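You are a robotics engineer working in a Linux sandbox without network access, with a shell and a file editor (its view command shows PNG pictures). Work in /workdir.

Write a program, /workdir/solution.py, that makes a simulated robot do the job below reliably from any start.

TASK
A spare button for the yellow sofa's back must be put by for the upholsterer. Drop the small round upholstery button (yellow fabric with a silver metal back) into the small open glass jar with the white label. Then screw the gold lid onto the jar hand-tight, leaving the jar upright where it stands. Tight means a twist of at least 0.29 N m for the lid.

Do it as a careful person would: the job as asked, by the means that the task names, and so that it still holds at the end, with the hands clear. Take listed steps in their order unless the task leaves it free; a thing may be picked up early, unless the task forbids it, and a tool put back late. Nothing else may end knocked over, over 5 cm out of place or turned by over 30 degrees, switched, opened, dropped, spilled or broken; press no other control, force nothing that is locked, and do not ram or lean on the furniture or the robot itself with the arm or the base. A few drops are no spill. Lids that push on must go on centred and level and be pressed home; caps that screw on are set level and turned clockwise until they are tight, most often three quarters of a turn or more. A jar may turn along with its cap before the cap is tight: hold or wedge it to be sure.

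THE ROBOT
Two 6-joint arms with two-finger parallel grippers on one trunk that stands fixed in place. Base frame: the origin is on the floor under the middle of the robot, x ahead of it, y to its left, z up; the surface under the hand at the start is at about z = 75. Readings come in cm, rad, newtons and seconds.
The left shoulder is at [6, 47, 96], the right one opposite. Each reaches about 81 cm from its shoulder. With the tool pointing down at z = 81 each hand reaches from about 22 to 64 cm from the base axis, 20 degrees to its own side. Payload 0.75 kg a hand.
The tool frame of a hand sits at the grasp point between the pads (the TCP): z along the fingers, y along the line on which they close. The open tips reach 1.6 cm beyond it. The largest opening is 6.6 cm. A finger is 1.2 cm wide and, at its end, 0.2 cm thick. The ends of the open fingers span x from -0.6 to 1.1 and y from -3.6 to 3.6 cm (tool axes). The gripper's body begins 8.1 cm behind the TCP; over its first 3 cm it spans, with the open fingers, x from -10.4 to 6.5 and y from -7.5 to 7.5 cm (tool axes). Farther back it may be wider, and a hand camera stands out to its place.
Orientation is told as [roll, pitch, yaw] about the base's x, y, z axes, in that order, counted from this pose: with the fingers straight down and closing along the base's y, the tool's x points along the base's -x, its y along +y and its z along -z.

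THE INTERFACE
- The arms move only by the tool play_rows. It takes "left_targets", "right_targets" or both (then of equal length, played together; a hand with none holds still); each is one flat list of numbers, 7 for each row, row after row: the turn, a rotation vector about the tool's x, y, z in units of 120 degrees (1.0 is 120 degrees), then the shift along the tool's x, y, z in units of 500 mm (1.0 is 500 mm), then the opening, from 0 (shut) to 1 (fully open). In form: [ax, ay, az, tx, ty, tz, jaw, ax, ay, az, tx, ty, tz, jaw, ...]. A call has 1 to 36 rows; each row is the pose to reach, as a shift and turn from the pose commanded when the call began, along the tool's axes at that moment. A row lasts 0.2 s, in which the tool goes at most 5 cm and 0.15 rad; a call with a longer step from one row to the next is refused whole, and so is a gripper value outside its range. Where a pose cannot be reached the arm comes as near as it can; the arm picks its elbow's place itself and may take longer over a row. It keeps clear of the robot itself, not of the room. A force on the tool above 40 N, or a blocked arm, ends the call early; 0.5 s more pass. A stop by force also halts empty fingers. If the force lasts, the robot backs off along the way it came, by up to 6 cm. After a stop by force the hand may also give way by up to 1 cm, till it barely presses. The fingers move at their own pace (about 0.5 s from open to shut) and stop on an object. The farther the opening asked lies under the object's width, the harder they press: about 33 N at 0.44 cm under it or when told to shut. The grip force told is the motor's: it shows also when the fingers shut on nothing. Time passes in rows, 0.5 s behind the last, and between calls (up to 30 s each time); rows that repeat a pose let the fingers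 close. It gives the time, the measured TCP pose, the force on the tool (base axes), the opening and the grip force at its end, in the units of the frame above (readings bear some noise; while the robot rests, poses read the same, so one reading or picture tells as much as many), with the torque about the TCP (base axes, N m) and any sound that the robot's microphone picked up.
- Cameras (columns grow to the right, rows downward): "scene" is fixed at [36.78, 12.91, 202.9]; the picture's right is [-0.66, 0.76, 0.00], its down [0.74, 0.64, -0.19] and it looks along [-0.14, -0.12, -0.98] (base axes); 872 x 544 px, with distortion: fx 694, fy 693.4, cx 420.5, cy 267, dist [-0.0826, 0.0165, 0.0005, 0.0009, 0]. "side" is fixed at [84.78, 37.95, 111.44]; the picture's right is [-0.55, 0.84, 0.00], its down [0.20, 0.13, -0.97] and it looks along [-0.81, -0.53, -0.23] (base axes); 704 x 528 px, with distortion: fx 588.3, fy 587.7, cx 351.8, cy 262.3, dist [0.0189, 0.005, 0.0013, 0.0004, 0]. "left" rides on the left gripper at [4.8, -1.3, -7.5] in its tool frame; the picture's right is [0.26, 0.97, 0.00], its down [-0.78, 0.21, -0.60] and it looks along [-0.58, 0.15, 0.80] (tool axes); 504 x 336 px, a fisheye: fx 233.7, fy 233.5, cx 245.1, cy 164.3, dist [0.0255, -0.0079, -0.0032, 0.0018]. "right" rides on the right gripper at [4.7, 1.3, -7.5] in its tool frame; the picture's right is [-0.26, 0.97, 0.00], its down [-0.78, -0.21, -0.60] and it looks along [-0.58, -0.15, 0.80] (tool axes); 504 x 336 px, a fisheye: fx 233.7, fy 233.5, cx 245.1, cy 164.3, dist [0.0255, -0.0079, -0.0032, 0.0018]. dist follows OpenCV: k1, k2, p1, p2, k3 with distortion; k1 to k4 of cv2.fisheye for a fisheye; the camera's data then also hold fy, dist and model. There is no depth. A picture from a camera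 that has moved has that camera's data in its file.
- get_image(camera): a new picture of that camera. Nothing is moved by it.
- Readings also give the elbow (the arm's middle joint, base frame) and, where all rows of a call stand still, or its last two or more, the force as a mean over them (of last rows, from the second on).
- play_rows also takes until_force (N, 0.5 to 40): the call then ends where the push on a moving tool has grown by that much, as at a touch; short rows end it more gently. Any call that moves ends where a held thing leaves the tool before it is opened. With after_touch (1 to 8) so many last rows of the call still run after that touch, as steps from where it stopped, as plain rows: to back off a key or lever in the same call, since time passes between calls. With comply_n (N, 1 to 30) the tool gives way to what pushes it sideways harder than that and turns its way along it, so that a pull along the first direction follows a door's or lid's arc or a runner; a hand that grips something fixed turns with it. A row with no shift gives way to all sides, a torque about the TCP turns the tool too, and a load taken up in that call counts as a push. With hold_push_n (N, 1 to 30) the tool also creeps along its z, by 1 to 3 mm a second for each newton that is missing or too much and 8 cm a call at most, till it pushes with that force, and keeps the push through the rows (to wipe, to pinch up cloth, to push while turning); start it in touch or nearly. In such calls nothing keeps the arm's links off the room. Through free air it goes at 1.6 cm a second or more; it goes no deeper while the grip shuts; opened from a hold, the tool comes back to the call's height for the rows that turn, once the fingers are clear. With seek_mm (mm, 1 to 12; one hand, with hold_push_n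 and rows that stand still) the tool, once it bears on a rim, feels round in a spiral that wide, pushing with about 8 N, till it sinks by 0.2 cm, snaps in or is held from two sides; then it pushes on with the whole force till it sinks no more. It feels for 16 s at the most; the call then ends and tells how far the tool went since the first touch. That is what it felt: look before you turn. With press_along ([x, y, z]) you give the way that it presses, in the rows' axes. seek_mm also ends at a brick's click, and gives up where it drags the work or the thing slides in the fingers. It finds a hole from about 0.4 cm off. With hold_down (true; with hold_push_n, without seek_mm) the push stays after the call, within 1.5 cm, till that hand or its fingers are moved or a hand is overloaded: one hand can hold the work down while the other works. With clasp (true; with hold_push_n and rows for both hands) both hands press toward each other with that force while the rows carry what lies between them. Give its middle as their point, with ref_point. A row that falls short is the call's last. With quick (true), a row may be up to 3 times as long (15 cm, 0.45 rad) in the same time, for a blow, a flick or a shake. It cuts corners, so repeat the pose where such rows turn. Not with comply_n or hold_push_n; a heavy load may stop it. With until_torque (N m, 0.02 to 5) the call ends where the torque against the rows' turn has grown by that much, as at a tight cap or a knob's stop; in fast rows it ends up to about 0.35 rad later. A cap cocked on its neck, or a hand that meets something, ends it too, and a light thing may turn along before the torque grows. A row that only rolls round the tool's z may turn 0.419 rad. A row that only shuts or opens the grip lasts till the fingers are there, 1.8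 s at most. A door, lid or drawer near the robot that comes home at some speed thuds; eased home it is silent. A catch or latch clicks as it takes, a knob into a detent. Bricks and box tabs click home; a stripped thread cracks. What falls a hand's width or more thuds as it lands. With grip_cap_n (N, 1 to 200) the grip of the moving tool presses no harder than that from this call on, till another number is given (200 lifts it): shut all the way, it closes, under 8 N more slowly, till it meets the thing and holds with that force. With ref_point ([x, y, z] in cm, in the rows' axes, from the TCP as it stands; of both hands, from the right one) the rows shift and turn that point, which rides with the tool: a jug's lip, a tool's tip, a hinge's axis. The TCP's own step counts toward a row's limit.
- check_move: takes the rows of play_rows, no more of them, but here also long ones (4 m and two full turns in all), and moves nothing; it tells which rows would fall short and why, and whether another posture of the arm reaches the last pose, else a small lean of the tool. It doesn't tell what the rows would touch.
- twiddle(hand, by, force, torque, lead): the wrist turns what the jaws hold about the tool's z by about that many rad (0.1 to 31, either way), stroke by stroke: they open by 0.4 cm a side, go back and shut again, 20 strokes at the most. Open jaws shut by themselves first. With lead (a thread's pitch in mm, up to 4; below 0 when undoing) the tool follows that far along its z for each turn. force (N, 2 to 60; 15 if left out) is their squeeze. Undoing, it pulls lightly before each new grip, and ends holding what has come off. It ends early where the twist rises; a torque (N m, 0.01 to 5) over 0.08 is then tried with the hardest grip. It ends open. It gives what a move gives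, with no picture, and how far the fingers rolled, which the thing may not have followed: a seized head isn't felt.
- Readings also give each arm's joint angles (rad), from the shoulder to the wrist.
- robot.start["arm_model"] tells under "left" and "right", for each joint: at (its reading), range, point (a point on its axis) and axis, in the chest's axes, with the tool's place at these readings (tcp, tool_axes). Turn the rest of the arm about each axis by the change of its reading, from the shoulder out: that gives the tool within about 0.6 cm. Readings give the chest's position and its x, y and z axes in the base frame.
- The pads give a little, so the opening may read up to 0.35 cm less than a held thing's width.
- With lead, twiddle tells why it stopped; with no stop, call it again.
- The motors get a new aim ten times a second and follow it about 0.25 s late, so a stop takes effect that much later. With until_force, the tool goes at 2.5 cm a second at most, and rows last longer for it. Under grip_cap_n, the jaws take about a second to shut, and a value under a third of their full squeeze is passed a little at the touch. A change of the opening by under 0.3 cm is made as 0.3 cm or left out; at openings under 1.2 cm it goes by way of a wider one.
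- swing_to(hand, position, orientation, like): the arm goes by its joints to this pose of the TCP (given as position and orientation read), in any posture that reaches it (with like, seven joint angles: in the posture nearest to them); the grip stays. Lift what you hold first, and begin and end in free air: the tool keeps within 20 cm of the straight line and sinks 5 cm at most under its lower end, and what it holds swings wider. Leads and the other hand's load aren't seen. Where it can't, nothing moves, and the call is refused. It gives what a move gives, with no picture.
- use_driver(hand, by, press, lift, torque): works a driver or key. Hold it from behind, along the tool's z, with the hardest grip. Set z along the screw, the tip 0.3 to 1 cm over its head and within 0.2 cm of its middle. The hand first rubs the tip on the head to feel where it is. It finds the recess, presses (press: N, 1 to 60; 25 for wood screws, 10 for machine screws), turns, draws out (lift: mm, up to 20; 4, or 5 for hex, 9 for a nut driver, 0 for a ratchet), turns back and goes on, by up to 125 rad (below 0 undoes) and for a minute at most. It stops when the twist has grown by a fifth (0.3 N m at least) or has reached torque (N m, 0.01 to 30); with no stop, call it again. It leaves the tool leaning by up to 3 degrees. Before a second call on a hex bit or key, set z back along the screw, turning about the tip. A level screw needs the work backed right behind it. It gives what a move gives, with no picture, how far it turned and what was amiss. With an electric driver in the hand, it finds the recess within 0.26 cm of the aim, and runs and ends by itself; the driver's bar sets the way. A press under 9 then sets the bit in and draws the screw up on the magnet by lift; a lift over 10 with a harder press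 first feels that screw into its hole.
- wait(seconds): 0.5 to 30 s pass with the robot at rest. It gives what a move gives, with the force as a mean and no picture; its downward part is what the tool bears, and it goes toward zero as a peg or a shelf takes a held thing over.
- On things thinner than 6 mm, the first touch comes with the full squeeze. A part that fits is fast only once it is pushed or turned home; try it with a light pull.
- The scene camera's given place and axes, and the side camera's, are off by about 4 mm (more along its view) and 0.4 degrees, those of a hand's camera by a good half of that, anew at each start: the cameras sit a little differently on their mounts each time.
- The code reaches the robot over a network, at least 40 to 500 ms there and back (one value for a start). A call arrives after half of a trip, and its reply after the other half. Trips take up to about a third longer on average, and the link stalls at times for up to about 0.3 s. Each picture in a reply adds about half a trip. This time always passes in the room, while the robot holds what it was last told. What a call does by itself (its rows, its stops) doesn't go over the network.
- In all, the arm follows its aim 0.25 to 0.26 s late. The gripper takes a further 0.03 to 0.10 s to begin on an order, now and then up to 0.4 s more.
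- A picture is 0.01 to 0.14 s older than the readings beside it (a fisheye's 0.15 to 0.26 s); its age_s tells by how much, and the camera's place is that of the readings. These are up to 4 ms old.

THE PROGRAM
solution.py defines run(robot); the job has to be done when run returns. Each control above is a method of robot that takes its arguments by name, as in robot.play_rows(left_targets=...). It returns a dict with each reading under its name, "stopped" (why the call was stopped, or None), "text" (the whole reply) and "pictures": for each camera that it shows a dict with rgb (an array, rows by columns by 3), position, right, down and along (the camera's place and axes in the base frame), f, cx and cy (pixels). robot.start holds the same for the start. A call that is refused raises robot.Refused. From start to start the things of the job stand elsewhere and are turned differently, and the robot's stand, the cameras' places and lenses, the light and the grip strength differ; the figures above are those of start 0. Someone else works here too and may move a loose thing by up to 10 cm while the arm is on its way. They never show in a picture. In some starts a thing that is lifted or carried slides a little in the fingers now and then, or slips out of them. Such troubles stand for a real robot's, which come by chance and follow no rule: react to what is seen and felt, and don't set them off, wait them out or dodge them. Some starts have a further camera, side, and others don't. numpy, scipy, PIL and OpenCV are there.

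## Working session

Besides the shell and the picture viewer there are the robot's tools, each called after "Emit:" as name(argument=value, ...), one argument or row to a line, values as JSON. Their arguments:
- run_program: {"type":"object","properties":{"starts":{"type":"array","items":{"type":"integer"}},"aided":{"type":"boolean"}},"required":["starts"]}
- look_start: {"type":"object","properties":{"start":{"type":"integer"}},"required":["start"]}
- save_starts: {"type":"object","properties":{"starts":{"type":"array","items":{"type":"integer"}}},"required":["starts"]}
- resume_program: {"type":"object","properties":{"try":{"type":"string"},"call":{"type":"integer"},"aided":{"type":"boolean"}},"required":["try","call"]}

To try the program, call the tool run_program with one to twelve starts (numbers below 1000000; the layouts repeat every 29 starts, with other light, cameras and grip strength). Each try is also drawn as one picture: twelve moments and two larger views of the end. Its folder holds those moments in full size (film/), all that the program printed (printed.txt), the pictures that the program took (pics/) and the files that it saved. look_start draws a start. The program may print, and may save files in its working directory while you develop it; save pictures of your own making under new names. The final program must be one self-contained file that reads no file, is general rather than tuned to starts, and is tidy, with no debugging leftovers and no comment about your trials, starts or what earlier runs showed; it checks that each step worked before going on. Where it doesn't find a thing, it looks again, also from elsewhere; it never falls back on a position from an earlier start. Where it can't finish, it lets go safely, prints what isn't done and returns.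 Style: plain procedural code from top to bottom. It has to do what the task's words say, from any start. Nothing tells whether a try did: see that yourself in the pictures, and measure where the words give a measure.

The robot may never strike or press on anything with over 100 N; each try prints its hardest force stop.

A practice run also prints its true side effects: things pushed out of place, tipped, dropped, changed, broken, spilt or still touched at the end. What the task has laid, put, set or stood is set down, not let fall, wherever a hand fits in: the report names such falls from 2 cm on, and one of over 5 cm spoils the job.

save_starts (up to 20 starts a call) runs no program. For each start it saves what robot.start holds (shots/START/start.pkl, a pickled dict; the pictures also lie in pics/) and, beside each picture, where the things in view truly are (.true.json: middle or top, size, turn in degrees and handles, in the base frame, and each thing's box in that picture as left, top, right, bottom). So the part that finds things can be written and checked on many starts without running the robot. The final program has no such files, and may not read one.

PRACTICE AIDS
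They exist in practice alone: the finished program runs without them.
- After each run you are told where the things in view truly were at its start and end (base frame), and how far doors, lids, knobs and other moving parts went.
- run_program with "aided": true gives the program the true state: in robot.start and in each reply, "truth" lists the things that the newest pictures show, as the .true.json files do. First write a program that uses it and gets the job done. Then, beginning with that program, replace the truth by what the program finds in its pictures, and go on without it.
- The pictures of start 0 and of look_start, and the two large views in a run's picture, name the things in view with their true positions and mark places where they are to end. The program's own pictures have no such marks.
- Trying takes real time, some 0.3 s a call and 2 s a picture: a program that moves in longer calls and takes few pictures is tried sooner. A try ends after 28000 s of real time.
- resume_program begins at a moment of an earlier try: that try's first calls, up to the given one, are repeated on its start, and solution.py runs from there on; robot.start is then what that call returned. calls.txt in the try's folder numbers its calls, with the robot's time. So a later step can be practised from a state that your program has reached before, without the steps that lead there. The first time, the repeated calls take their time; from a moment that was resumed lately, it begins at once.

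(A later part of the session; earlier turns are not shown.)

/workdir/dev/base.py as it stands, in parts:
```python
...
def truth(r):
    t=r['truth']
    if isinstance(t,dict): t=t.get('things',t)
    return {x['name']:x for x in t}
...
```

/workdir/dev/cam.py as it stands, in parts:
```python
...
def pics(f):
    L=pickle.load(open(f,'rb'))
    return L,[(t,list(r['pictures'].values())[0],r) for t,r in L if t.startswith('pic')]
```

Emit:
run_program(
  starts=[0,1,4,6,8,16],
  aided=true,
)

```text
start 0: the program ran to its end; ended at 54 s after 39 calls; force stops 0; side effects: none; picture: runs/005_start0/film.png
truly, at the start (base frame, cm): upholstery button middle [34.4, 15.3, 75.8], turned -17.0 degrees; button jar middle [36.0, 1.7, 79.6], turned -120.0 degrees; lid middle [35.0, -17.0, 75.7], turned -90.0 degrees; spare sofa leg middle [60.0, -11.0, 87.9], turned -86.0 degrees; spare corner block middle [60.0, -11.0, 76.9], turned -86.0 degrees; fabric swatch middle [59.6, 7.9, 75.1], its own corners [[53.4, 14.8, 75.2], [52.8, 1.8, 75.1], [65.7, 1.1, 75.1], [66.3, 14.1, 75.1]], 100% lying open
truly, at the end (base frame, cm): upholstery button middle [34.4, 15.3, 75.8], turned -17.0 degrees; button jar middle [36.0, 1.7, 79.6], turned -120.0 degrees; lid middle [35.0, -17.0, 75.7], turned -90.0 degrees; fabric swatch middle [59.6, 39.9, 75.1], its own corners [[53.6, 47.0, 75.1], [52.6, 34.1, 75.1], [65.5, 32.9, 75.1], [66.5, 45.8, 75.2]], 100% lying open; armrest cover middle [63.0, -38.4, 76.5], its own corners [[50.6, -22.7, 76.5], [50.7, -52.1, 76.5], [73.4, -53.1, 76.9], [73.4, -23.9, 76.6]], 100% lying open; pressing board middle [62.8, -38.0, 75.7], turned -90.0 degrees; fabric swatch middle [59.6, 23.9, 75.1], its own corners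 [[52.9, 30.3, 75.1], [53.3, 17.4, 75.1], [66.2, 17.6, 75.1], [65.8, 30.5, 75.1]], 100% lying open
{'stopped': None, 'text': 'every row is in reach', 'every row is in reach': '', 'truth': [{'name': 'upholstery button', 'centre': [34.4, 15.3, 75.8], 'size': [2.8, 2.8, 1.7], 'yaw': -17.0, 'tilt': 0, 'foot_top_z': [75.0, 76.7]}, {'name': 'button jar', 'centre': [36.0, 1.7, 79.6], 'size': [6.8, 6.8, 9.3], 'yaw': -120.0, 'tilt': 0, 'foot_top_z': [75.0, 84.3]}, {'name': 'lid', 'centre': [35.0, -17.0, 75.7], 'size': [5.8, 5.7, 1.5], 'yaw': -90.0, 'tilt': 0, 'foot_top_z': [75.0, 76.5]}, {'name': 'spare sofa leg', 'centre': [60.0, -11.0, 87.9], 'size': [5.9, 5.9, 21.7], 'yaw': -86.0, 'tilt': 0, 'foot_top_z': [77.0, 98.7]}, {'name': 'spare corner block', 'centre': [60.0, -11.0, 76.9], 'size': [12.0, 12.0, 3.8], 'yaw': -86.0, 'tilt': 0, 'foot_top_z': [75.0, 78.8]}, {'name': 'fabric swatch', 'centre': [59.6, 7.9, 75.1], 'corners': [[66.3, 14.1, 75.1], [53.4, 14.8, 75.2], [52.8, 1.8, 75.1], [65.7, 1.1, 75.1]], 'top_z': 75.2, 'own_corners': [[53.4, 14.8, 75.2], [52.8, 1.8, 75.1], [65.7, 1.1, 75.1], [66.3, 14.1, 75.1]], 'lies_open': 1.0}], 'pictures': {}}
{'stopped': None, 'text': 'right hand would fall short: row 1 (row 1: the arm is stretched; short by 56.5 cm and 0.0 rad; no clear posture reaches the last pose from here)', 'right hand would fall short': 'row 1 (row 1: the arm is stretched; short by 56.5 cm and 0.0 rad; no clear posture reaches the last pose from here)', 'truth': [{'name': 'upholstery button', 'centre': [34.4, 15.3, 75.8], 'size': [2.8, 2.8, 1.7], 'yaw': -17.0, 'tilt': 0, 'foot_top_z': [75.0, 76.7]}, {'name': 'button jar', 'centre': [36.0, 1.7, 79.6], 'size': [6.8, 6.8, 9.3], 'yaw': -120.0, 'tilt': 0, 'foot_top_z': [75.0, 84.3]}, {'name': 'lid', 'centre': [35.0, -17.0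, 75.7], 'size': [5.8, 5.7, 1.5], 'yaw': -90.0, 'tilt': 0, 'foot_top_z': [75.0, 76.5]}, {'name': 'spare sofa leg', 'centre': [60.0, -11.0, 87.9], 'size': [5.9, 5.9, 21.7], 'yaw': -86.0, 'tilt': 0, 'foot_top_z': [77.0, 98.7]}, {'name': 'spare corner block', 'centre': [60.0, -11.0, 76.9], 'size': [12.0, 12.0, 3.8], 'yaw': -86.0, 'tilt': 0, 'foot_top_z': [75.0, 78.8]}, {'name': 'fabric swatch', 'centre': [59.6, 7.9, 75.1], 'corners': [[66.3, 14.1, 75.1], [53.4, 14.8, 75.2], [52.8, 1.8, 75.1], [65.7, 1.1, 75.1]], 'top_z': 75.2, 'own_corners': [[53.4, 14.8, 75.2], [52.8, 1.8, 75.1], [65.7, 1.1, 75.1], [66.3, 14.1, 75.1]], 'lies_open': 1.0}], 'pictures': {}}

start 1: the program ran to its end; ended at 41 s after 39 calls; force stops 0; side effects: none; picture: runs/005_start1/film.png
truly, at the start (base frame, cm): upholstery button middle [47.8, 15.1, 75.8], turned -160.0 degrees; button jar middle [28.3, 3.9, 79.6], turned 43.0 degrees; lid middle [35.0, -12.0, 75.7], turned -90.0 degrees; fabric swatch middle [59.6, 12.9, 75.1], its own corners [[53.4, 19.7, 75.2], [52.8, 6.8, 75.1], [65.7, 6.1, 75.1], [66.3, 19.0, 75.1]], 100% lying open; fabric swatch middle [59.6, 28.9, 75.1], its own corners [[52.9, 35.3, 75.1], [53.3, 22.4, 75.1], [66.2, 22.6, 75.1], [65.8, 35.5, 75.1]], 100% lying open; spare sofa leg middle [60.0, -6.0, 87.9], turned -86.0 degrees; spare corner block middle [60.0, -6.0, 76.9], turned -86.0 degrees; fabric swatch middle [59.6, 44.9, 75.1], its own corners [[53.6, 52.0, 75.1], [52.6, 39.0, 75.1], [65.5, 37.9, 75.1], [66.5, 50.8, 75.2]], 100% lying open
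truly, at the end (base frame, cm): upholstery button middle [47.8, 15.1, 75.8], turned -160.0 degrees; button jar middle [28.3, 3.9, 79.6], turned 43.0 degrees; lid middle [35.0, -12.0, 75.7], turned -90.0 degrees; fabric swatch middle [59.6, 44.9, 75.1], its own corners [[53.6, 52.0, 75.1], [52.6, 39.0, 75.1], [65.5, 37.9, 75.1], [66.5, 50.8, 75.2]], 100% lying open; fabric swatch middle [59.6, 28.9, 75.1], its own corners [[52.9, 35.3, 75.1], [53.3, 22.4, 75.1], [66.2, 22.6, 75.1], [65.8, 35.5, 75.1]], 100% lying open; armrest cover middle [63.0, -33.4, 76.5], its own corners [[50.6, -17.7, 76.5], [50.7, -47.1, 76.5], [73.4, -48.1, 76.9], [73.4, -18.9, 76.6]], 100% lying open; pressing board middle [62.8, -33.0, 75.7], turned -90.0 degrees
truly, parts that move: dial turns from 0 (shut) to 355 (open) degrees: 0 at the start, 0 to 0 on the way, 0 at the end; sticky lint roll turns from 0 (shut) to 360 (open) degrees: -0 at the start, -0 to -0 on the way, -0 at the end
, [66.2, 22.6, 75.1], [65.8, 35.5, 75.1]], 'lies_open': 1.0}, {'name': 'spare sofa leg', 'centre': [60.0, -6.0, 87.9], 'size': [5.9, 5.9, 21.7], 'yaw': -86.0, 'tilt': 0, 'foot_top_z': [77.0, 98.7]}, {'name': 'spare corner block', 'centre': [60.0, -6.0, 76.9], 'size': [12.0, 12.0, 3.8], 'yaw': -86.0, 'tilt': 0, 'foot_top_z': [75.0, 78.8]}, {'name': 'fabric swatch', 'centre': [59.6, 44.9, 75.1], 'corners': [[66.5, 50.8, 75.2], [53.6, 52.0, 75.1], [52.6, 39.0, 75.1], [65.5, 37.9, 75.1]], 'top_z': 75.2, 'own_corners': [[53.6, 52.0, 75.1], [52.6, 39.0, 75.1], [65.5, 37.9, 75.1], [66.5, 50.8, 75.2]], 'lies_open': 1.0}], 'pictures': {}}
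{'stopped': None, 'text': 'right hand would fall short: row 1 (row 1: the arm is stretched; short by 63.7 cm and 0.0 rad; no clear posture reaches the last pose from here)', 'right hand would fall short': 'row 1 (row 1: the arm is stretched; short by 63.7 cm and 0.0 rad; no clear posture reaches the last pose from here)', 'truth': [{'name': 'upholstery button', 'centre': [47.8, 15.1, 75.8], 'size': [2.8, 2.8, 1.7], 'yaw': -160.0, 'tilt': 0, 'foot_top_z': [75.0, 76.7]}, {'name': 'button jar', 'centre': [28.3, 3.9, 79.6], 'size': [6.8, 6.8, 9.3], 'yaw': 43.0, 'tilt': 0, 'foot_top_z': [75.0, 84.3]}, {'name': 'lid', 'centre': [35.0, -12.0, 75.7], 'size': [5.8, 5.7, 1.5], 'yaw': -90.0, 'tilt': 0, 'foot_top_z': [75.0, 76.5]}, {'name': 'fabric swatch', 'centre': [59.6, 12.9, 75.1], 'corners': [[66.3, 19.0, 75.1], [53.4, 19.7, 75.2], [52.8, 6.8, 75.1], [65.7, 6.1, 75.1]], 'top_z': 75.2, 'own_corners': [[53.4, 19.7, 75.2], [52.8, 6.8, 75.1], [65.7, 6.1, 75.1], [66.3, 19.0, 75.1]], 'lies_open': 1.0}, {'name': 'fabric swatch', 'centre': [59.6, 28.9, 75.1], 'corners': [[66.2, 22.6, 75.1], [65.8, 35.5, 75.1], [52.9, 35.3, 75.1], [53.3, 22.4, 75.1]], 'top_z': 75.2, 'own_corners': [[52.9, 35.3, 75.1], [53.3, 22.4, 75.1], [66.2, 22.6, 75.1], [65.8, 35.5, 75.1]], 'lies_open': 1.0}, {'name': 'spare sofa leg', 'centre': [60.0, -6.0, 87.9], 'size': [5.9, 5.9, 21.7], 'yaw': -86.0, 'tilt': 0, 'foot_top_z': [77.0, 98.7]}, {'name': 'spare corner block', 'centre': [60.0, -6.0, 76.9], 'size': [12.0, 12.0, 3.8], 'yaw': -86.0, 'tilt': 0, 'foot_top_z': [75.0, 78.8]}, {'name': 'fabric swatch', 'centre': [59.6, 44.9, 75.1], 'corners': [[66.5, 50.8, 75.2], [53.6, 52.0, 75.1], [52.6, 39.0, 75.1], [65.5, 37.9, 75.1]], 'top_z': 75.2, 'own_corners': [[53.6, 52.0, 75.1], [52.6, 39.0, 75.1], [65.5, 37.9, 75.1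], [66.5, 50.8, 75.2]], 'lies_open': 1.0}], 'pictures': {}}

start 4: the program ran to its end; ended at 39 s after 39 calls; force stops 0; side effects: none; picture: runs/005_start4/film.png
truly, at the start (base frame, cm): upholstery button middle [43.8, 10.3, 75.8], turned 86.0 degrees; button jar middle [39.2, -4.8, 79.6], turned 99.0 degrees; lid middle [30.0, -12.0, 75.7], turned -90.0 degrees; spare sofa leg middle [55.0, -6.0, 87.9], turned -86.0 degrees; fabric swatch middle [54.6, 12.9, 75.1], its own corners [[48.4, 19.7, 75.2], [47.8, 6.8, 75.1], [60.7, 6.1, 75.1], [61.3, 19.1, 75.1]], 100% lying open
truly, at the end (base frame, cm): upholstery button middle [40.2, 14.5, 75.8], turned 101.0 degrees; button jar middle [39.2, -4.8, 79.6], turned 99.0 degrees; fabric swatch middle [54.6, 44.9, 75.1], its own corners [[48.6, 52.0, 75.1], [47.6, 39.0, 75.1], [60.5, 37.9, 75.1], [61.5, 50.8, 75.2]], 100% lying open; fabric swatch middle [54.6, 28.9, 75.1], its own corners [[47.9, 35.3, 75.1], [48.3, 22.4, 75.1], [61.2, 22.6, 75.1], [60.8, 35.5, 75.1]], 100% lying open; armrest cover middle [58.0, -33.4, 76.5], its own corners [[45.6, -17.7, 76.5], [45.7, -47.1, 76.5], [68.4, -48.1, 76.9], [68.4, -18.9, 76.6]], 100% lying open; lid middle [30.0, -12.0, 75.7], turned -90.0 degrees; pressing board middle [57.8, -33.0, 75.7], turned -90.0 degrees; fabric swatch middle [54.6, 60.9, 75.1], its own corners [[47.8, 67.2, 75.1], [48.4, 54.3, 75.1], [61.3, 54.7, 75.1], [60.7, 67.6, 75.1]], 100% lying open; iron heat dial middle [57.0, -68.5, 83.5], turned to 0.0 degrees (shut 0.0, open 270.0); sticky lint roll middle [66.3, 50.0, 77.6], turned to -0.0 degrees (shut 0.0, open 360.0)
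truly, parts that move: dial turns from 0 (shut) to 355 (open) degrees: 0 at the start, 0 to 0 on the way, 0 at the end; iron heat dial turns from 0 (shut) to 270 (open) degrees: 0 at the start, 0 to 0 on the way, 0 at the end; sticky lint roll turns from 0 (shut) to 360 (open) degrees: -0 at the start, -0 to -0 on the way, -0 at the end
{'stopped': None, 'text': 'every row is in reach', 'every row is in reach': '', 'truth': [{'name': 'upholstery button', 'centre': [43.8, 10.3, 75.8], 'size': [2.8, 2.8, 1.7], 'yaw': 86.0, 'tilt': 0, 'foot_top_z': [75.0, 76.7]}, {'name': 'button jar', 'centre': [39.2, -4.8, 79.6], 'size': [6.8, 6.8, 9.3], 'yaw': 99.0, 'tilt': 0, 'foot_top_z': [75.0, 84.3]}, {'name': 'lid', 'centre': [30.0, -12.0, 75.7], 'size': [5.8, 5.7, 1.5], 'yaw': -90.0, 'tilt': 0, 'foot_top_z': [75.0, 76.5]}, {'name': 'spare sofa leg', 'centre': [55.0, -6.0, 87.9], 'size': [5.9, 5.9, 21.7], 'yaw': -86.0, 'tilt': 0, 'foot_top_z': [77.0, 98.7]}, {'name': 'fabric swatch', 'centre': [54.6, 12.9, 75.1], 'corners': [[61.3, 19.1, 75.1], [48.4, 19.7, 75.2], [47.8, 6.8, 75.1], [60.7, 6.1, 75.1]], 'top_z': 75.2, 'own_corners': [[48.4, 19.7, 75.2], [47.8, 6.8, 75.1], [60.7, 6.1, 75.1], [61.3, 19.1, 75.1]], 'lies_open': 1.0}], 'pictures': {}}
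{'stopped': None, 'text': 'right hand would fall short: row 1 (row 1: joint 5 at its end (1 is at the shoulder); short by 58.6 cm and 0.0 rad; no clear posture reaches the last pose from here)', 'right hand would fall short': 'row 1 (row 1: joint 5 at its end (1 is at the shoulder); short by 58.6 cm and 0.0 rad; no clear posture reaches the last pose from here)', 'truth': [{'name': 'upholstery button', 'centre': [43.8, 10.3, 75.8], 'size': [2.8, 2.8, 1.7], 'yaw': 86.0, 'tilt': 0, 'foot_top_z': [75.0, 76.7]}, {'name': 'button jar', 'centre': [39.2, -4.8, 79.6], 'size': [6.8, 6.8, 9.3], 'yaw': 99.0, 'tilt': 0, 'foot_top_z': [75.0, 84.3]}, {'name': 'lid', 'centre': [30.0, -12.0, 75.7], 'size': [5.8, 5.7, 1.5], 'yaw': -90.0, 'tilt': 0, 'foot_top_z': [75.0, 76.5]}, {'name': 'spare sofa leg', 'centre': [55.0, -6.0, 87.9], 'size': [5.9, 5.9, 21.7], 'yaw': -86.0, 'tilt': 0, 'foot_top_z': [77.0, 98.7]}, {'name': 'fabric swatch', 'centre': [54.6, 12.9, 75.1], 'corners': [[61.3, 19.1, 75.1], [48.4, 19.7, 75.2], [47.8, 6.8, 75.1], [60.7, 6.1, 75.1]], 'top_z': 75.2, 'own_corners': [[48.4, 19.7, 75.2], [47.8, 6.8, 75.1], [60.7, 6.1, 75.1], [61.3, 19.1, 75.1]], 'lies_open': 1.0}], 'pictures': {}}

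start 6: the program ran to its end; ended at 48 s after 39 calls; force stops 0; side effects: none; picture: runs/005_start6/film.png
truly, at the start (base frame, cm): upholstery button middle [35.9, 10.7, 75.8], turned -115.0 degrees; button jar middle [25.7, 0.5, 79.6], turned -22.0 degrees; fabric swatch middle [47.2, 23.0, 75.1], its own corners [[37.9, 23.4, 75.2], [46.7, 13.9, 75.1], [56.3, 22.5, 75.1], [47.5, 32.1, 75.1]], 100% lying open; spare sofa leg middle [60.8, 9.9, 87.9], turned -41.0 degrees; fabric swatch middle [35.8, 34.3, 75.1], its own corners [[26.6, 34.1, 75.1], [36.0, 25.2, 75.1], [45.0, 34.5, 75.1], [35.6, 43.4, 75.1]], 100% lying open; lid middle [47.4, -12.0, 75.7], turned -45.0 degrees; spare corner block middle [60.8, 9.9, 76.9], turned -41.0 degrees; sewing drawer middle [29.9, 22.5, 63.7], slid to 0.0 (shut 0.0, open 32.0); scrubbing brush middle [45.0, 45.5, 79.2], turned -49.0 degrees; fabric swatch middle [24.5, 45.6, 75.1], its own corners [[15.3, 46.4, 75.1], [23.7, 36.5, 75.1], [33.7, 44.8, 75.1], [25.2, 54.7, 75.2]], 100% lying open
truly, at the end (base frame, cm): upholstery button middle [35.9, 10.7, 75.8], turned -115.0 degrees; button jar middle [25.7, 0.5, 79.6], turned -22.0 degrees; fabric swatch middle [24.5, 45.6, 75.1], its own corners [[15.3, 46.4, 75.1], [23.7, 36.5, 75.1], [33.7, 44.8, 75.1], [25.2, 54.7, 75.2]], 100% lying open; scrubbing brush middle [45.0, 45.5, 79.2], turned -49.0 degrees; fabric swatch middle [35.8, 34.3, 75.1], its own corners [[26.6, 34.1, 75.1], [36.0, 25.2, 75.1], [45.0, 34.5, 75.1], [35.6, 43.4, 75.1]], 100% lying open; sticky lint roll middle [29.2, 57.4, 77.6], turned to -0.0 degrees (shut 0.0, open 360.0); lint roller middle [25.4, 61.2, 77.6], turned -45.0 degrees; fabric swatch middle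 [13.2, 56.9, 75.1], its own corners [[4.0, 56.6, 75.1], [13.5, 47.8, 75.1], [22.4, 57.3, 75.1], [12.8, 66.0, 75.1]], 100% lying open; fabric swatch middle [47.2, 23.0, 75.1], its own corners [[37.9, 23.4, 75.2], [46.7, 13.9, 75.1], [56.3, 22.5, 75.1], [47.5, 32.1, 75.1]], 100% lying open; sponge middle [53.0, 57.3, 76.6]; dial middle [61.5, 44.5, 79.8], turned to 0.0 degrees (shut 0.0, open 355.0); fabric catalogue cover middle [34.4, 74.0, 77.6], turned to -0.0 degrees (shut 0.0, open 178.0); kitchen timer middle [61.5, 44.5, 76.7], turned -45.0 degrees; fabric catalogue middle [34.2, 73.8, 76.4], turned -48.0 degrees; sewing drawer middle [29.9, 22.5, 63.7], slid to 0.0 (shut 0.0, open 32.0); lid middle [47.4, -12.0, 75.7], turned -45.0 degrees
truly, parts that move: sewing drawer slides from 0 (shut) to 320 (open) mm: 0 at the start, 0 to 0 on the way, 0 at the end; sticky lint roll turns from 0 (shut) to 360 (open) degrees: -0 at the start, -0 to -0 on the way, -0 at the end; dial turns from 0 (shut) to 355 (open) degrees: 0 at the start, 0 to 0 on the way, 0 at the end; fabric catalogue cover turns from 0 (shut) to 178 (open) degrees: -0 at the start, -0 to -0 on the way, -0 at the end
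 'fabric swatch', 'centre': [24.5, 45.6, 75.1], 'corners': [[25.2, 54.7, 75.2], [15.3, 46.4, 75.1], [23.7, 36.5, 75.1], [33.7, 44.8, 75.1]], 'top_z': 75.2, 'own_corners': [[15.3, 46.4, 75.1], [23.7, 36.5, 75.1], [33.7, 44.8, 75.1], [25.2, 54.7, 75.2]], 'lies_open': 1.0}], 'pictures': {}}
{'stopped': None, 'text': 'right hand would fall short: row 1 (row 1: the arm is stretched; short by 60.4 cm and 0.0 rad; no clear posture reaches the last pose from here)', 'right hand would fall short': 'row 1 (row 1: the arm is stretched; short by 60.4 cm and 0.0 rad; no clear posture reaches the last pose from here)', 'truth': [{'name': 'upholstery button', 'centre': [35.9, 10.7, 75.8], 'size': [2.8, 2.8, 1.7], 'yaw': -115.0, 'tilt': 0, 'foot_top_z': [75.0, 76.7]}, {'name': 'button jar', 'centre': [25.7, 0.5, 79.6], 'size': [6.8, 6.8, 9.3], 'yaw': -22.0, 'tilt': 0, 'foot_top_z': [75.0, 84.3]}, {'name': 'fabric swatch', 'centre': [47.2, 23.0, 75.1], 'corners': [[47.5, 32.1, 75.1], [37.9, 23.4, 75.2], [46.7, 13.9, 75.1], [56.3, 22.5, 75.1]], 'top_z': 75.2, 'own_corners': [[37.9, 23.4, 75.2], [46.7, 13.9, 75.1], [56.3, 22.5, 75.1], [47.5, 32.1, 75.1]], 'lies_open': 1.0}, {'name': 'spare sofa leg', 'centre': [60.8, 9.9, 87.9], 'size': [5.9, 5.9, 21.7], 'yaw': -41.0, 'tilt': 0, 'foot_top_z': [77.0, 98.7]}, {'name': 'fabric swatch', 'centre': [35.8, 34.3, 75.1], 'corners': [[45.0, 34.5, 75.1], [35.6, 43.4, 75.1], [26.6, 34.1, 75.1], [36.0, 25.2, 75.1]], 'top_z': 75.2, 'own_corners': [[26.6, 34.1, 75.1], [36.0, 25.2, 75.1], [45.0, 34.5, 75.1], [35.6, 43.4, 75.1]], 'lies_open': 1.0}, {'name': 'lid', 'centre': [47.4, -12.0, 75.7], 'size': [5.8, 5.7, 1.5], 'yaw': -45.0, 'tilt': 0, 'foot_top_z': [75.0, 76.5]}, {'name': 'spare corner block', 'centre': [60.8, 9.9, 76.9], 'size': [12.0, 12.0, 3.8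], 'yaw': -41.0, 'tilt': 0, 'foot_top_z': [75.0, 78.8]}, {'name': 'sewing drawer', 'centre': [29.9, 22.5, 63.7], 'handles': [[14.5, 7.0, 66.0]], 'moves': 'slides', 'axis': [-0.71, -0.71, 0.0], 'now': 0.0, 'shut_open': [0.0, 32.0]}, {'name': 'scrubbing brush', 'centre': [45.0, 45.5, 79.2], 'size': [16.3, 6.3, 8.4], 'yaw': -49.0, 'tilt': 0, 'foot_top_z': [75.0, 83.4], 'handles': [[44.4, 46.2, 82.5]]}, {'name': 'fabric swatch', 'centre': [24.5, 45.6, 75.1], 'corners': [[25.2, 54.7, 75.2], [15.3, 46.4, 75.1], [23.7, 36.5, 75.1], [33.7, 44.8, 75.1]], 'top_z': 75.2, 'own_corners': [[15.3, 46.4, 75.1], [23.7, 36.5, 75.1], [33.7, 44.8, 75.1], [25.2, 54.7, 75.2]], 'lies_open': 1.0}], 'pictures': {}}

start 8: the program ran to its end; ended at 39 s after 39 calls; force stops 0; side effects: none; picture: runs/005_start8/film.png
truly, at the start (base frame, cm): upholstery button middle [32.2, 17.4, 75.8], turned 145.0 degrees; button jar middle [52.5, 3.8, 79.6], turned 114.0 degrees; lid middle [40.0, -12.0, 75.7], turned -90.0 degrees; spare sofa leg middle [65.0, -6.0, 87.9], turned -86.0 degrees
truly, at the end (base frame, cm): upholstery button middle [39.1, 19.0, 75.8], turned 139.0 degrees; button jar middle [51.1, 3.6, 79.6], turned 108.0 degrees; lid middle [40.0, -12.0, 75.7], turned -90.0 degrees; armrest cover middle [68.0, -33.4, 76.5], its own corners [[55.6, -17.7, 76.5], [55.7, -47.1, 76.5], [78.4, -48.1, 76.9], [78.4, -18.9, 76.6]], 100% lying open; pressing board middle [67.8, -33.0, 75.7], turned -90.0 degrees; fabric swatch middle [64.6, 44.9, 75.1], its own corners [[58.6, 52.0, 75.1], [57.6, 39.0, 75.1], [70.5, 37.9, 75.1], [71.5, 50.8, 75.2]], 100% lying open
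truly, parts that move: dial turns from 0 (shut) to 355 (open) degrees: 0 at the start, 0 to 0 on the way, 0 at the end; linen drawer slides from 0 (shut) to 320 (open) mm: 0 at the start, 0 to 0 on the way, 0 at the end; sewing drawer slides from 0 (shut) to 320 (open) mm: 0 at the start, 0 to 0 on the way, 0 at the end
{'stopped': None, 'text': 'every row is in reach', 'every row is in reach': '', 'truth': [{'name': 'upholstery button', 'centre': [32.2, 17.4, 75.8], 'size': [2.8, 2.8, 1.7], 'yaw': 145.0, 'tilt': 0, 'foot_top_z': [75.0, 76.7]}, {'name': 'button jar', 'centre': [52.5, 3.8, 79.6], 'size': [6.8, 6.8, 9.3], 'yaw': 114.0, 'tilt': 0, 'foot_top_z': [75.0, 84.3]}, {'name': 'lid', 'centre': [40.0, -12.0, 75.7], 'size': [5.8, 5.7, 1.5], 'yaw': -90.0, 'tilt': 0, 'foot_top_z': [75.0, 76.5]}, {'name': 'spare sofa leg', 'centre': [65.0, -6.0, 87.9], 'size': [5.9, 5.9, 21.7], 'yaw': -86.0, 'tilt': 0, 'foot_top_z': [77.0, 98.7]}], 'pictures': {}}
{'stopped': None, 'text': 'right hand would fall short: row 1 (row 1: the arm is stretched; short by 58.3 cm and 0.0 rad; no clear posture reaches the last pose from here)', 'right hand would fall short': 'row 1 (row 1: the arm is stretched; short by 58.3 cm and 0.0 rad; no clear posture reaches the last pose from here)', 'truth': [{'name': 'upholstery button', 'centre': [32.2, 17.4, 75.8], 'size': [2.8, 2.8, 1.7], 'yaw': 145.0, 'tilt': 0, 'foot_top_z': [75.0, 76.7]}, {'name': 'button jar', 'centre': [52.5, 3.8, 79.6], 'size': [6.8, 6.8, 9.3], 'yaw': 114.0, 'tilt': 0, 'foot_top_z': [75.0, 84.3]}, {'name': 'lid', 'centre': [40.0, -12.0, 75.7], 'size': [5.8, 5.7, 1.5], 'yaw': -90.0, 'tilt': 0, 'foot_top_z': [75.0, 76.5]}, {'name': 'spare sofa leg', 'centre': [65.0, -6.0, 87.9], 'size': [5.9, 5.9, 21.7], 'yaw': -86.0, 'tilt': 0,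 'foot_top_z': [77.0, 98.7]}], 'pictures': {}}

start 16: the program ran to its end; ended at 36 s after 39 calls; force stops 0; side effects: none; picture: runs/005_start16/film.png
truly, at the start (base frame, cm): upholstery button middle [37.7, 26.0, 75.8], turned -97.0 degrees; button jar middle [41.3, 8.6, 79.6], turned 37.0 degrees; lid middle [30.0, -7.0, 75.7], turned -90.0 degrees; spare sofa leg middle [55.0, -1.0, 87.9], turned -86.0 degrees; fabric swatch middle [54.6, 17.9, 75.1], its own corners [[48.4, 24.7, 75.2], [47.8, 11.8, 75.1], [60.7, 11.1, 75.1], [61.3, 24.1, 75.1]], 100% lying open; fabric swatch middle [54.6, 33.9, 75.1], its own corners [[47.9, 40.3, 75.1], [48.3, 27.4, 75.1], [61.2, 27.6, 75.1], [60.8, 40.5, 75.1]], 100% lying open; spare corner block middle [55.0, -1.0, 76.9], turned -86.0 degrees; fabric swatch middle [54.6, 49.9, 75.1], its own corners [[48.6, 57.0, 75.1], [47.6, 44.0, 75.1], [60.5, 42.9, 75.1], [61.5, 55.8, 75.2]], 100% lying open; scrubbing brush middle [69.0, 35.3, 79.2], turned -94.0 degrees
truly, at the end (base frame, cm): upholstery button middle [37.7, 26.0, 75.8], turned -97.0 degrees; button jar middle [41.3, 8.6, 79.6], turned 37.0 degrees; fabric swatch middle [54.6, 49.9, 75.1], its own corners [[48.6, 57.0, 75.1], [47.6, 44.0, 75.1], [60.5, 42.9, 75.1], [61.5, 55.8, 75.2]], 100% lying open; fabric swatch middle [54.6, 33.9, 75.1], its own corners [[47.9, 40.3, 75.1], [48.3, 27.4, 75.1], [61.2, 27.6, 75.1], [60.8, 40.5, 75.1]], 100% lying open; iron heat dial middle [57.0, -63.5, 83.5], turned to 0.0 degrees (shut 0.0, open 270.0); armrest cover middle [58.0, -28.4, 76.5], its own corners [[45.6, -12.7, 76.5], [45.7, -42.1, 76.5], [68.4, -43.1, 76.9], [68.4, -13.9, 76.6]], 100% lying open; pressing board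 middle [57.8, -28.0, 75.7], turned -90.0 degrees; iron middle [57.0, -62.0, 83.2], turned -90.0 degrees; silicone iron rest middle [57.0, -62.0, 75.3], turned -90.0 degrees; lid middle [30.0, -7.0, 75.7], turned -90.0 degrees; fabric swatch middle [54.6, 17.9, 75.1], its own corners [[48.4, 24.7, 75.2], [47.8, 11.8, 75.1], [60.7, 11.1, 75.1], [61.3, 24.1, 75.1]], 100% lying open
truly, parts that move: iron heat dial turns from 0 (shut) to 270 (open) degrees: 0 at the start, 0 to 0 on the way, 0 at the end; dial turns from 0 (shut) to 355 (open) degrees: 0 at the start, 0 to 0 on the way, 0 at the end; sticky lint roll turns from 0 (shut) to 360 (open) degrees: -0 at the start, -0 to -0 on the way, -0 at the end
ame': 'fabric swatch', 'centre': [54.6, 49.9, 75.1], 'corners': [[61.5, 55.8, 75.2], [48.6, 57.0, 75.1], [47.6, 44.0, 75.1], [60.5, 42.9, 75.1]], 'top_z': 75.2, 'own_corners': [[48.6, 57.0, 75.1], [47.6, 44.0, 75.1], [60.5, 42.9, 75.1], [61.5, 55.8, 75.2]], 'lies_open': 1.0}, {'name': 'scrubbing brush', 'centre': [69.0, 35.3, 79.2], 'size': [16.3, 6.3, 8.4], 'yaw': -94.0, 'tilt': 0, 'foot_top_z': [75.0, 83.4], 'handles': [[69.1, 36.3, 82.5]]}], 'pictures': {}}
{'stopped': None, 'text': 'right hand would fall short: row 1 (row 1: the arm is stretched; short by 67.5 cm and 0.0 rad; no clear posture reaches the last pose from here)', 'right hand would fall short': 'row 1 (row 1: the arm is stretched; short by 67.5 cm and 0.0 rad; no clear posture reaches the last pose from here)', 'truth': [{'name': 'upholstery button', 'centre': [37.7, 26.0, 75.8], 'size': [2.8, 2.8, 1.7], 'yaw': -97.0, 'tilt': 0, 'foot_top_z': [75.0, 76.7]}, {'name': 'button jar', 'centre': [41.3, 8.6, 79.6], 'size': [6.8, 6.8, 9.3], 'yaw': 37.0, 'tilt': 0, 'foot_top_z': [75.0, 84.3]}, {'name': 'lid',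 'centre': [30.0, -7.0, 75.7], 'size': [5.8, 5.7, 1.5], 'yaw': -90.0, 'tilt': 0, 'foot_top_z': [75.0, 76.5]}, {'name': 'spare sofa leg', 'centre': [55.0, -1.0, 87.9], 'size': [5.9, 5.9, 21.7], 'yaw': -86.0, 'tilt': 0, 'foot_top_z': [77.0, 98.7]}, {'name': 'fabric swatch', 'centre': [54.6, 17.9, 75.1], 'corners': [[61.3, 24.1, 75.1], [48.4, 24.7, 75.2], [47.8, 11.8, 75.1], [60.7, 11.1, 75.1]], 'top_z': 75.2, 'own_corners': [[48.4, 24.7, 75.2], [47.8, 11.8, 75.1], [60.7, 11.1, 75.1], [61.3, 24.1, 75.1]], 'lies_open': 1.0}, {'name': 'fabric swatch', 'centre': [54.6, 33.9, 75.1], 'corners': [[61.2, 27.6, 75.1], [60.8, 40.5, 75.1], [47.9, 40.3, 75.1], [48.3, 27.4, 75.1]], 'top_z': 75.2, 'own_corners': [[47.9, 40.3, 75.1], [48.3, 27.4, 75.1], [61.2, 27.6, 75.1], [60.8, 40.5, 75.1]], 'lies_open': 1.0}, {'name': 'spare corner block', 'centre': [55.0, -1.0, 76.9], 'size': [12.0, 12.0, 3.8], 'yaw': -86.0, 'tilt': 0, 'foot_top_z': [75.0, 78.8]}, {'name': 'fabric swatch', 'centre': [54.6, 49.9, 75.1], 'corners': [[61.5, 55.8, 75.2], [48.6, 57.0, 75.1], [47.6, 44.0, 75.1], [60.5, 42.9, 75.1]], 'top_z': 75.2, 'own_corners': [[48.6, 57.0, 75.1], [47.6, 44.0, 75.1], [60.5, 42.9, 75.1], [61.5, 55.8, 75.2]], 'lies_open': 1.0}, {'name': 'scrubbing brush', 'centre': [69.0, 35.3, 79.2], 'size': [16.3, 6.3, 8.4], 'yaw': -94.0, 'tilt': 0, 'foot_top_z': [75.0, 83.4], 'handles': [[69.1, 36.3, 82.5]]}], 'pictures': {}}
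```

```bash
cd /workdir; cat > t3.py <<'E'
import sys; sys.path.insert(0,'dev')
from cam import *; from base import truth
L,P=pics('runs/005_start8/log.pkl')
for t,c,r in P:
    T=truth(r); h=t.split()[1]
    print(t,r['S'].get(h+'_position'),T.get('button jar',{}).get('centre'),T.get('upholstery button',{}).get('centre'))
A=[]
for s in (0,6,8,16):
    L,P=pics(f'runs/005_start{s}/log.pkl')
    A.append(np.hstack([P[i][1]['rgb'][...,::-1] for i in (2,4,7,11)]))
cv2.imwrite('v/a.png',np.vstack(A))
E
python3 t3.py
```

```text
pic scene  None [52.5, 3.8, 79.6] [32.2, 17.4, 75.8]
pic right lid [37.71, -14.18, 96.17] [52.5, 3.8, 79.6] [32.2, 17.4, 75.8]
pic right lid [39.8, -11.96, 88.37] [52.5, 3.8, 79.6] [32.2, 17.4, 75.8]
pic right lid [40.17, -11.82, 82.86] [52.5, 3.8, 79.6] [32.2, 17.4, 75.8]
pic right lid [40.08, -11.82, 80.24] [52.5, 3.8, 79.6] [32.2, 17.4, 75.8]
pic right button jar [51.55, 2.73, 88.43] [52.5, 3.8, 79.6] [32.2, 17.4, 75.8]
pic right button jar [53.56, 5.08, 82.91] [52.5, 3.9, 79.6] [32.2, 17.4, 75.8]
pic right button jar [53.81, 5.21, 78.61] [52.0, 4.2, 79.6] [32.2, 17.4, 75.8]
pic left upholstery button [30.07, 19.72, 96.55] [51.1, 3.6, 79.6] [32.2, 17.4, 75.8]
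pic left upholstery button [32.16, 17.19, 88.74] [51.1, 3.6, 79.6] [32.2, 17.4, 75.8]
pic left upholstery button [32.27, 17.05, 82.88] [51.1, 3.6, 79.6] [35.8, 18.2, 75.8]
pic left upholstery button [35.61, 18.18, 79.77] [51.1, 3.6, 79.6] [39.1, 19.0, 75.8]
pic left button jar [48.7, 5.7, 98.18] [51.1, 3.6, 79.6] [39.1, 19.0, 75.8]
pic left button jar [50.82, 3.87, 92.36] [51.1, 3.6, 79.6] [39.1, 19.0, 75.8]
pic left button jar [51.09, 3.7, 88.81] [51.1, 3.6, 79.6] [39.1, 19.0, 75.8]
```

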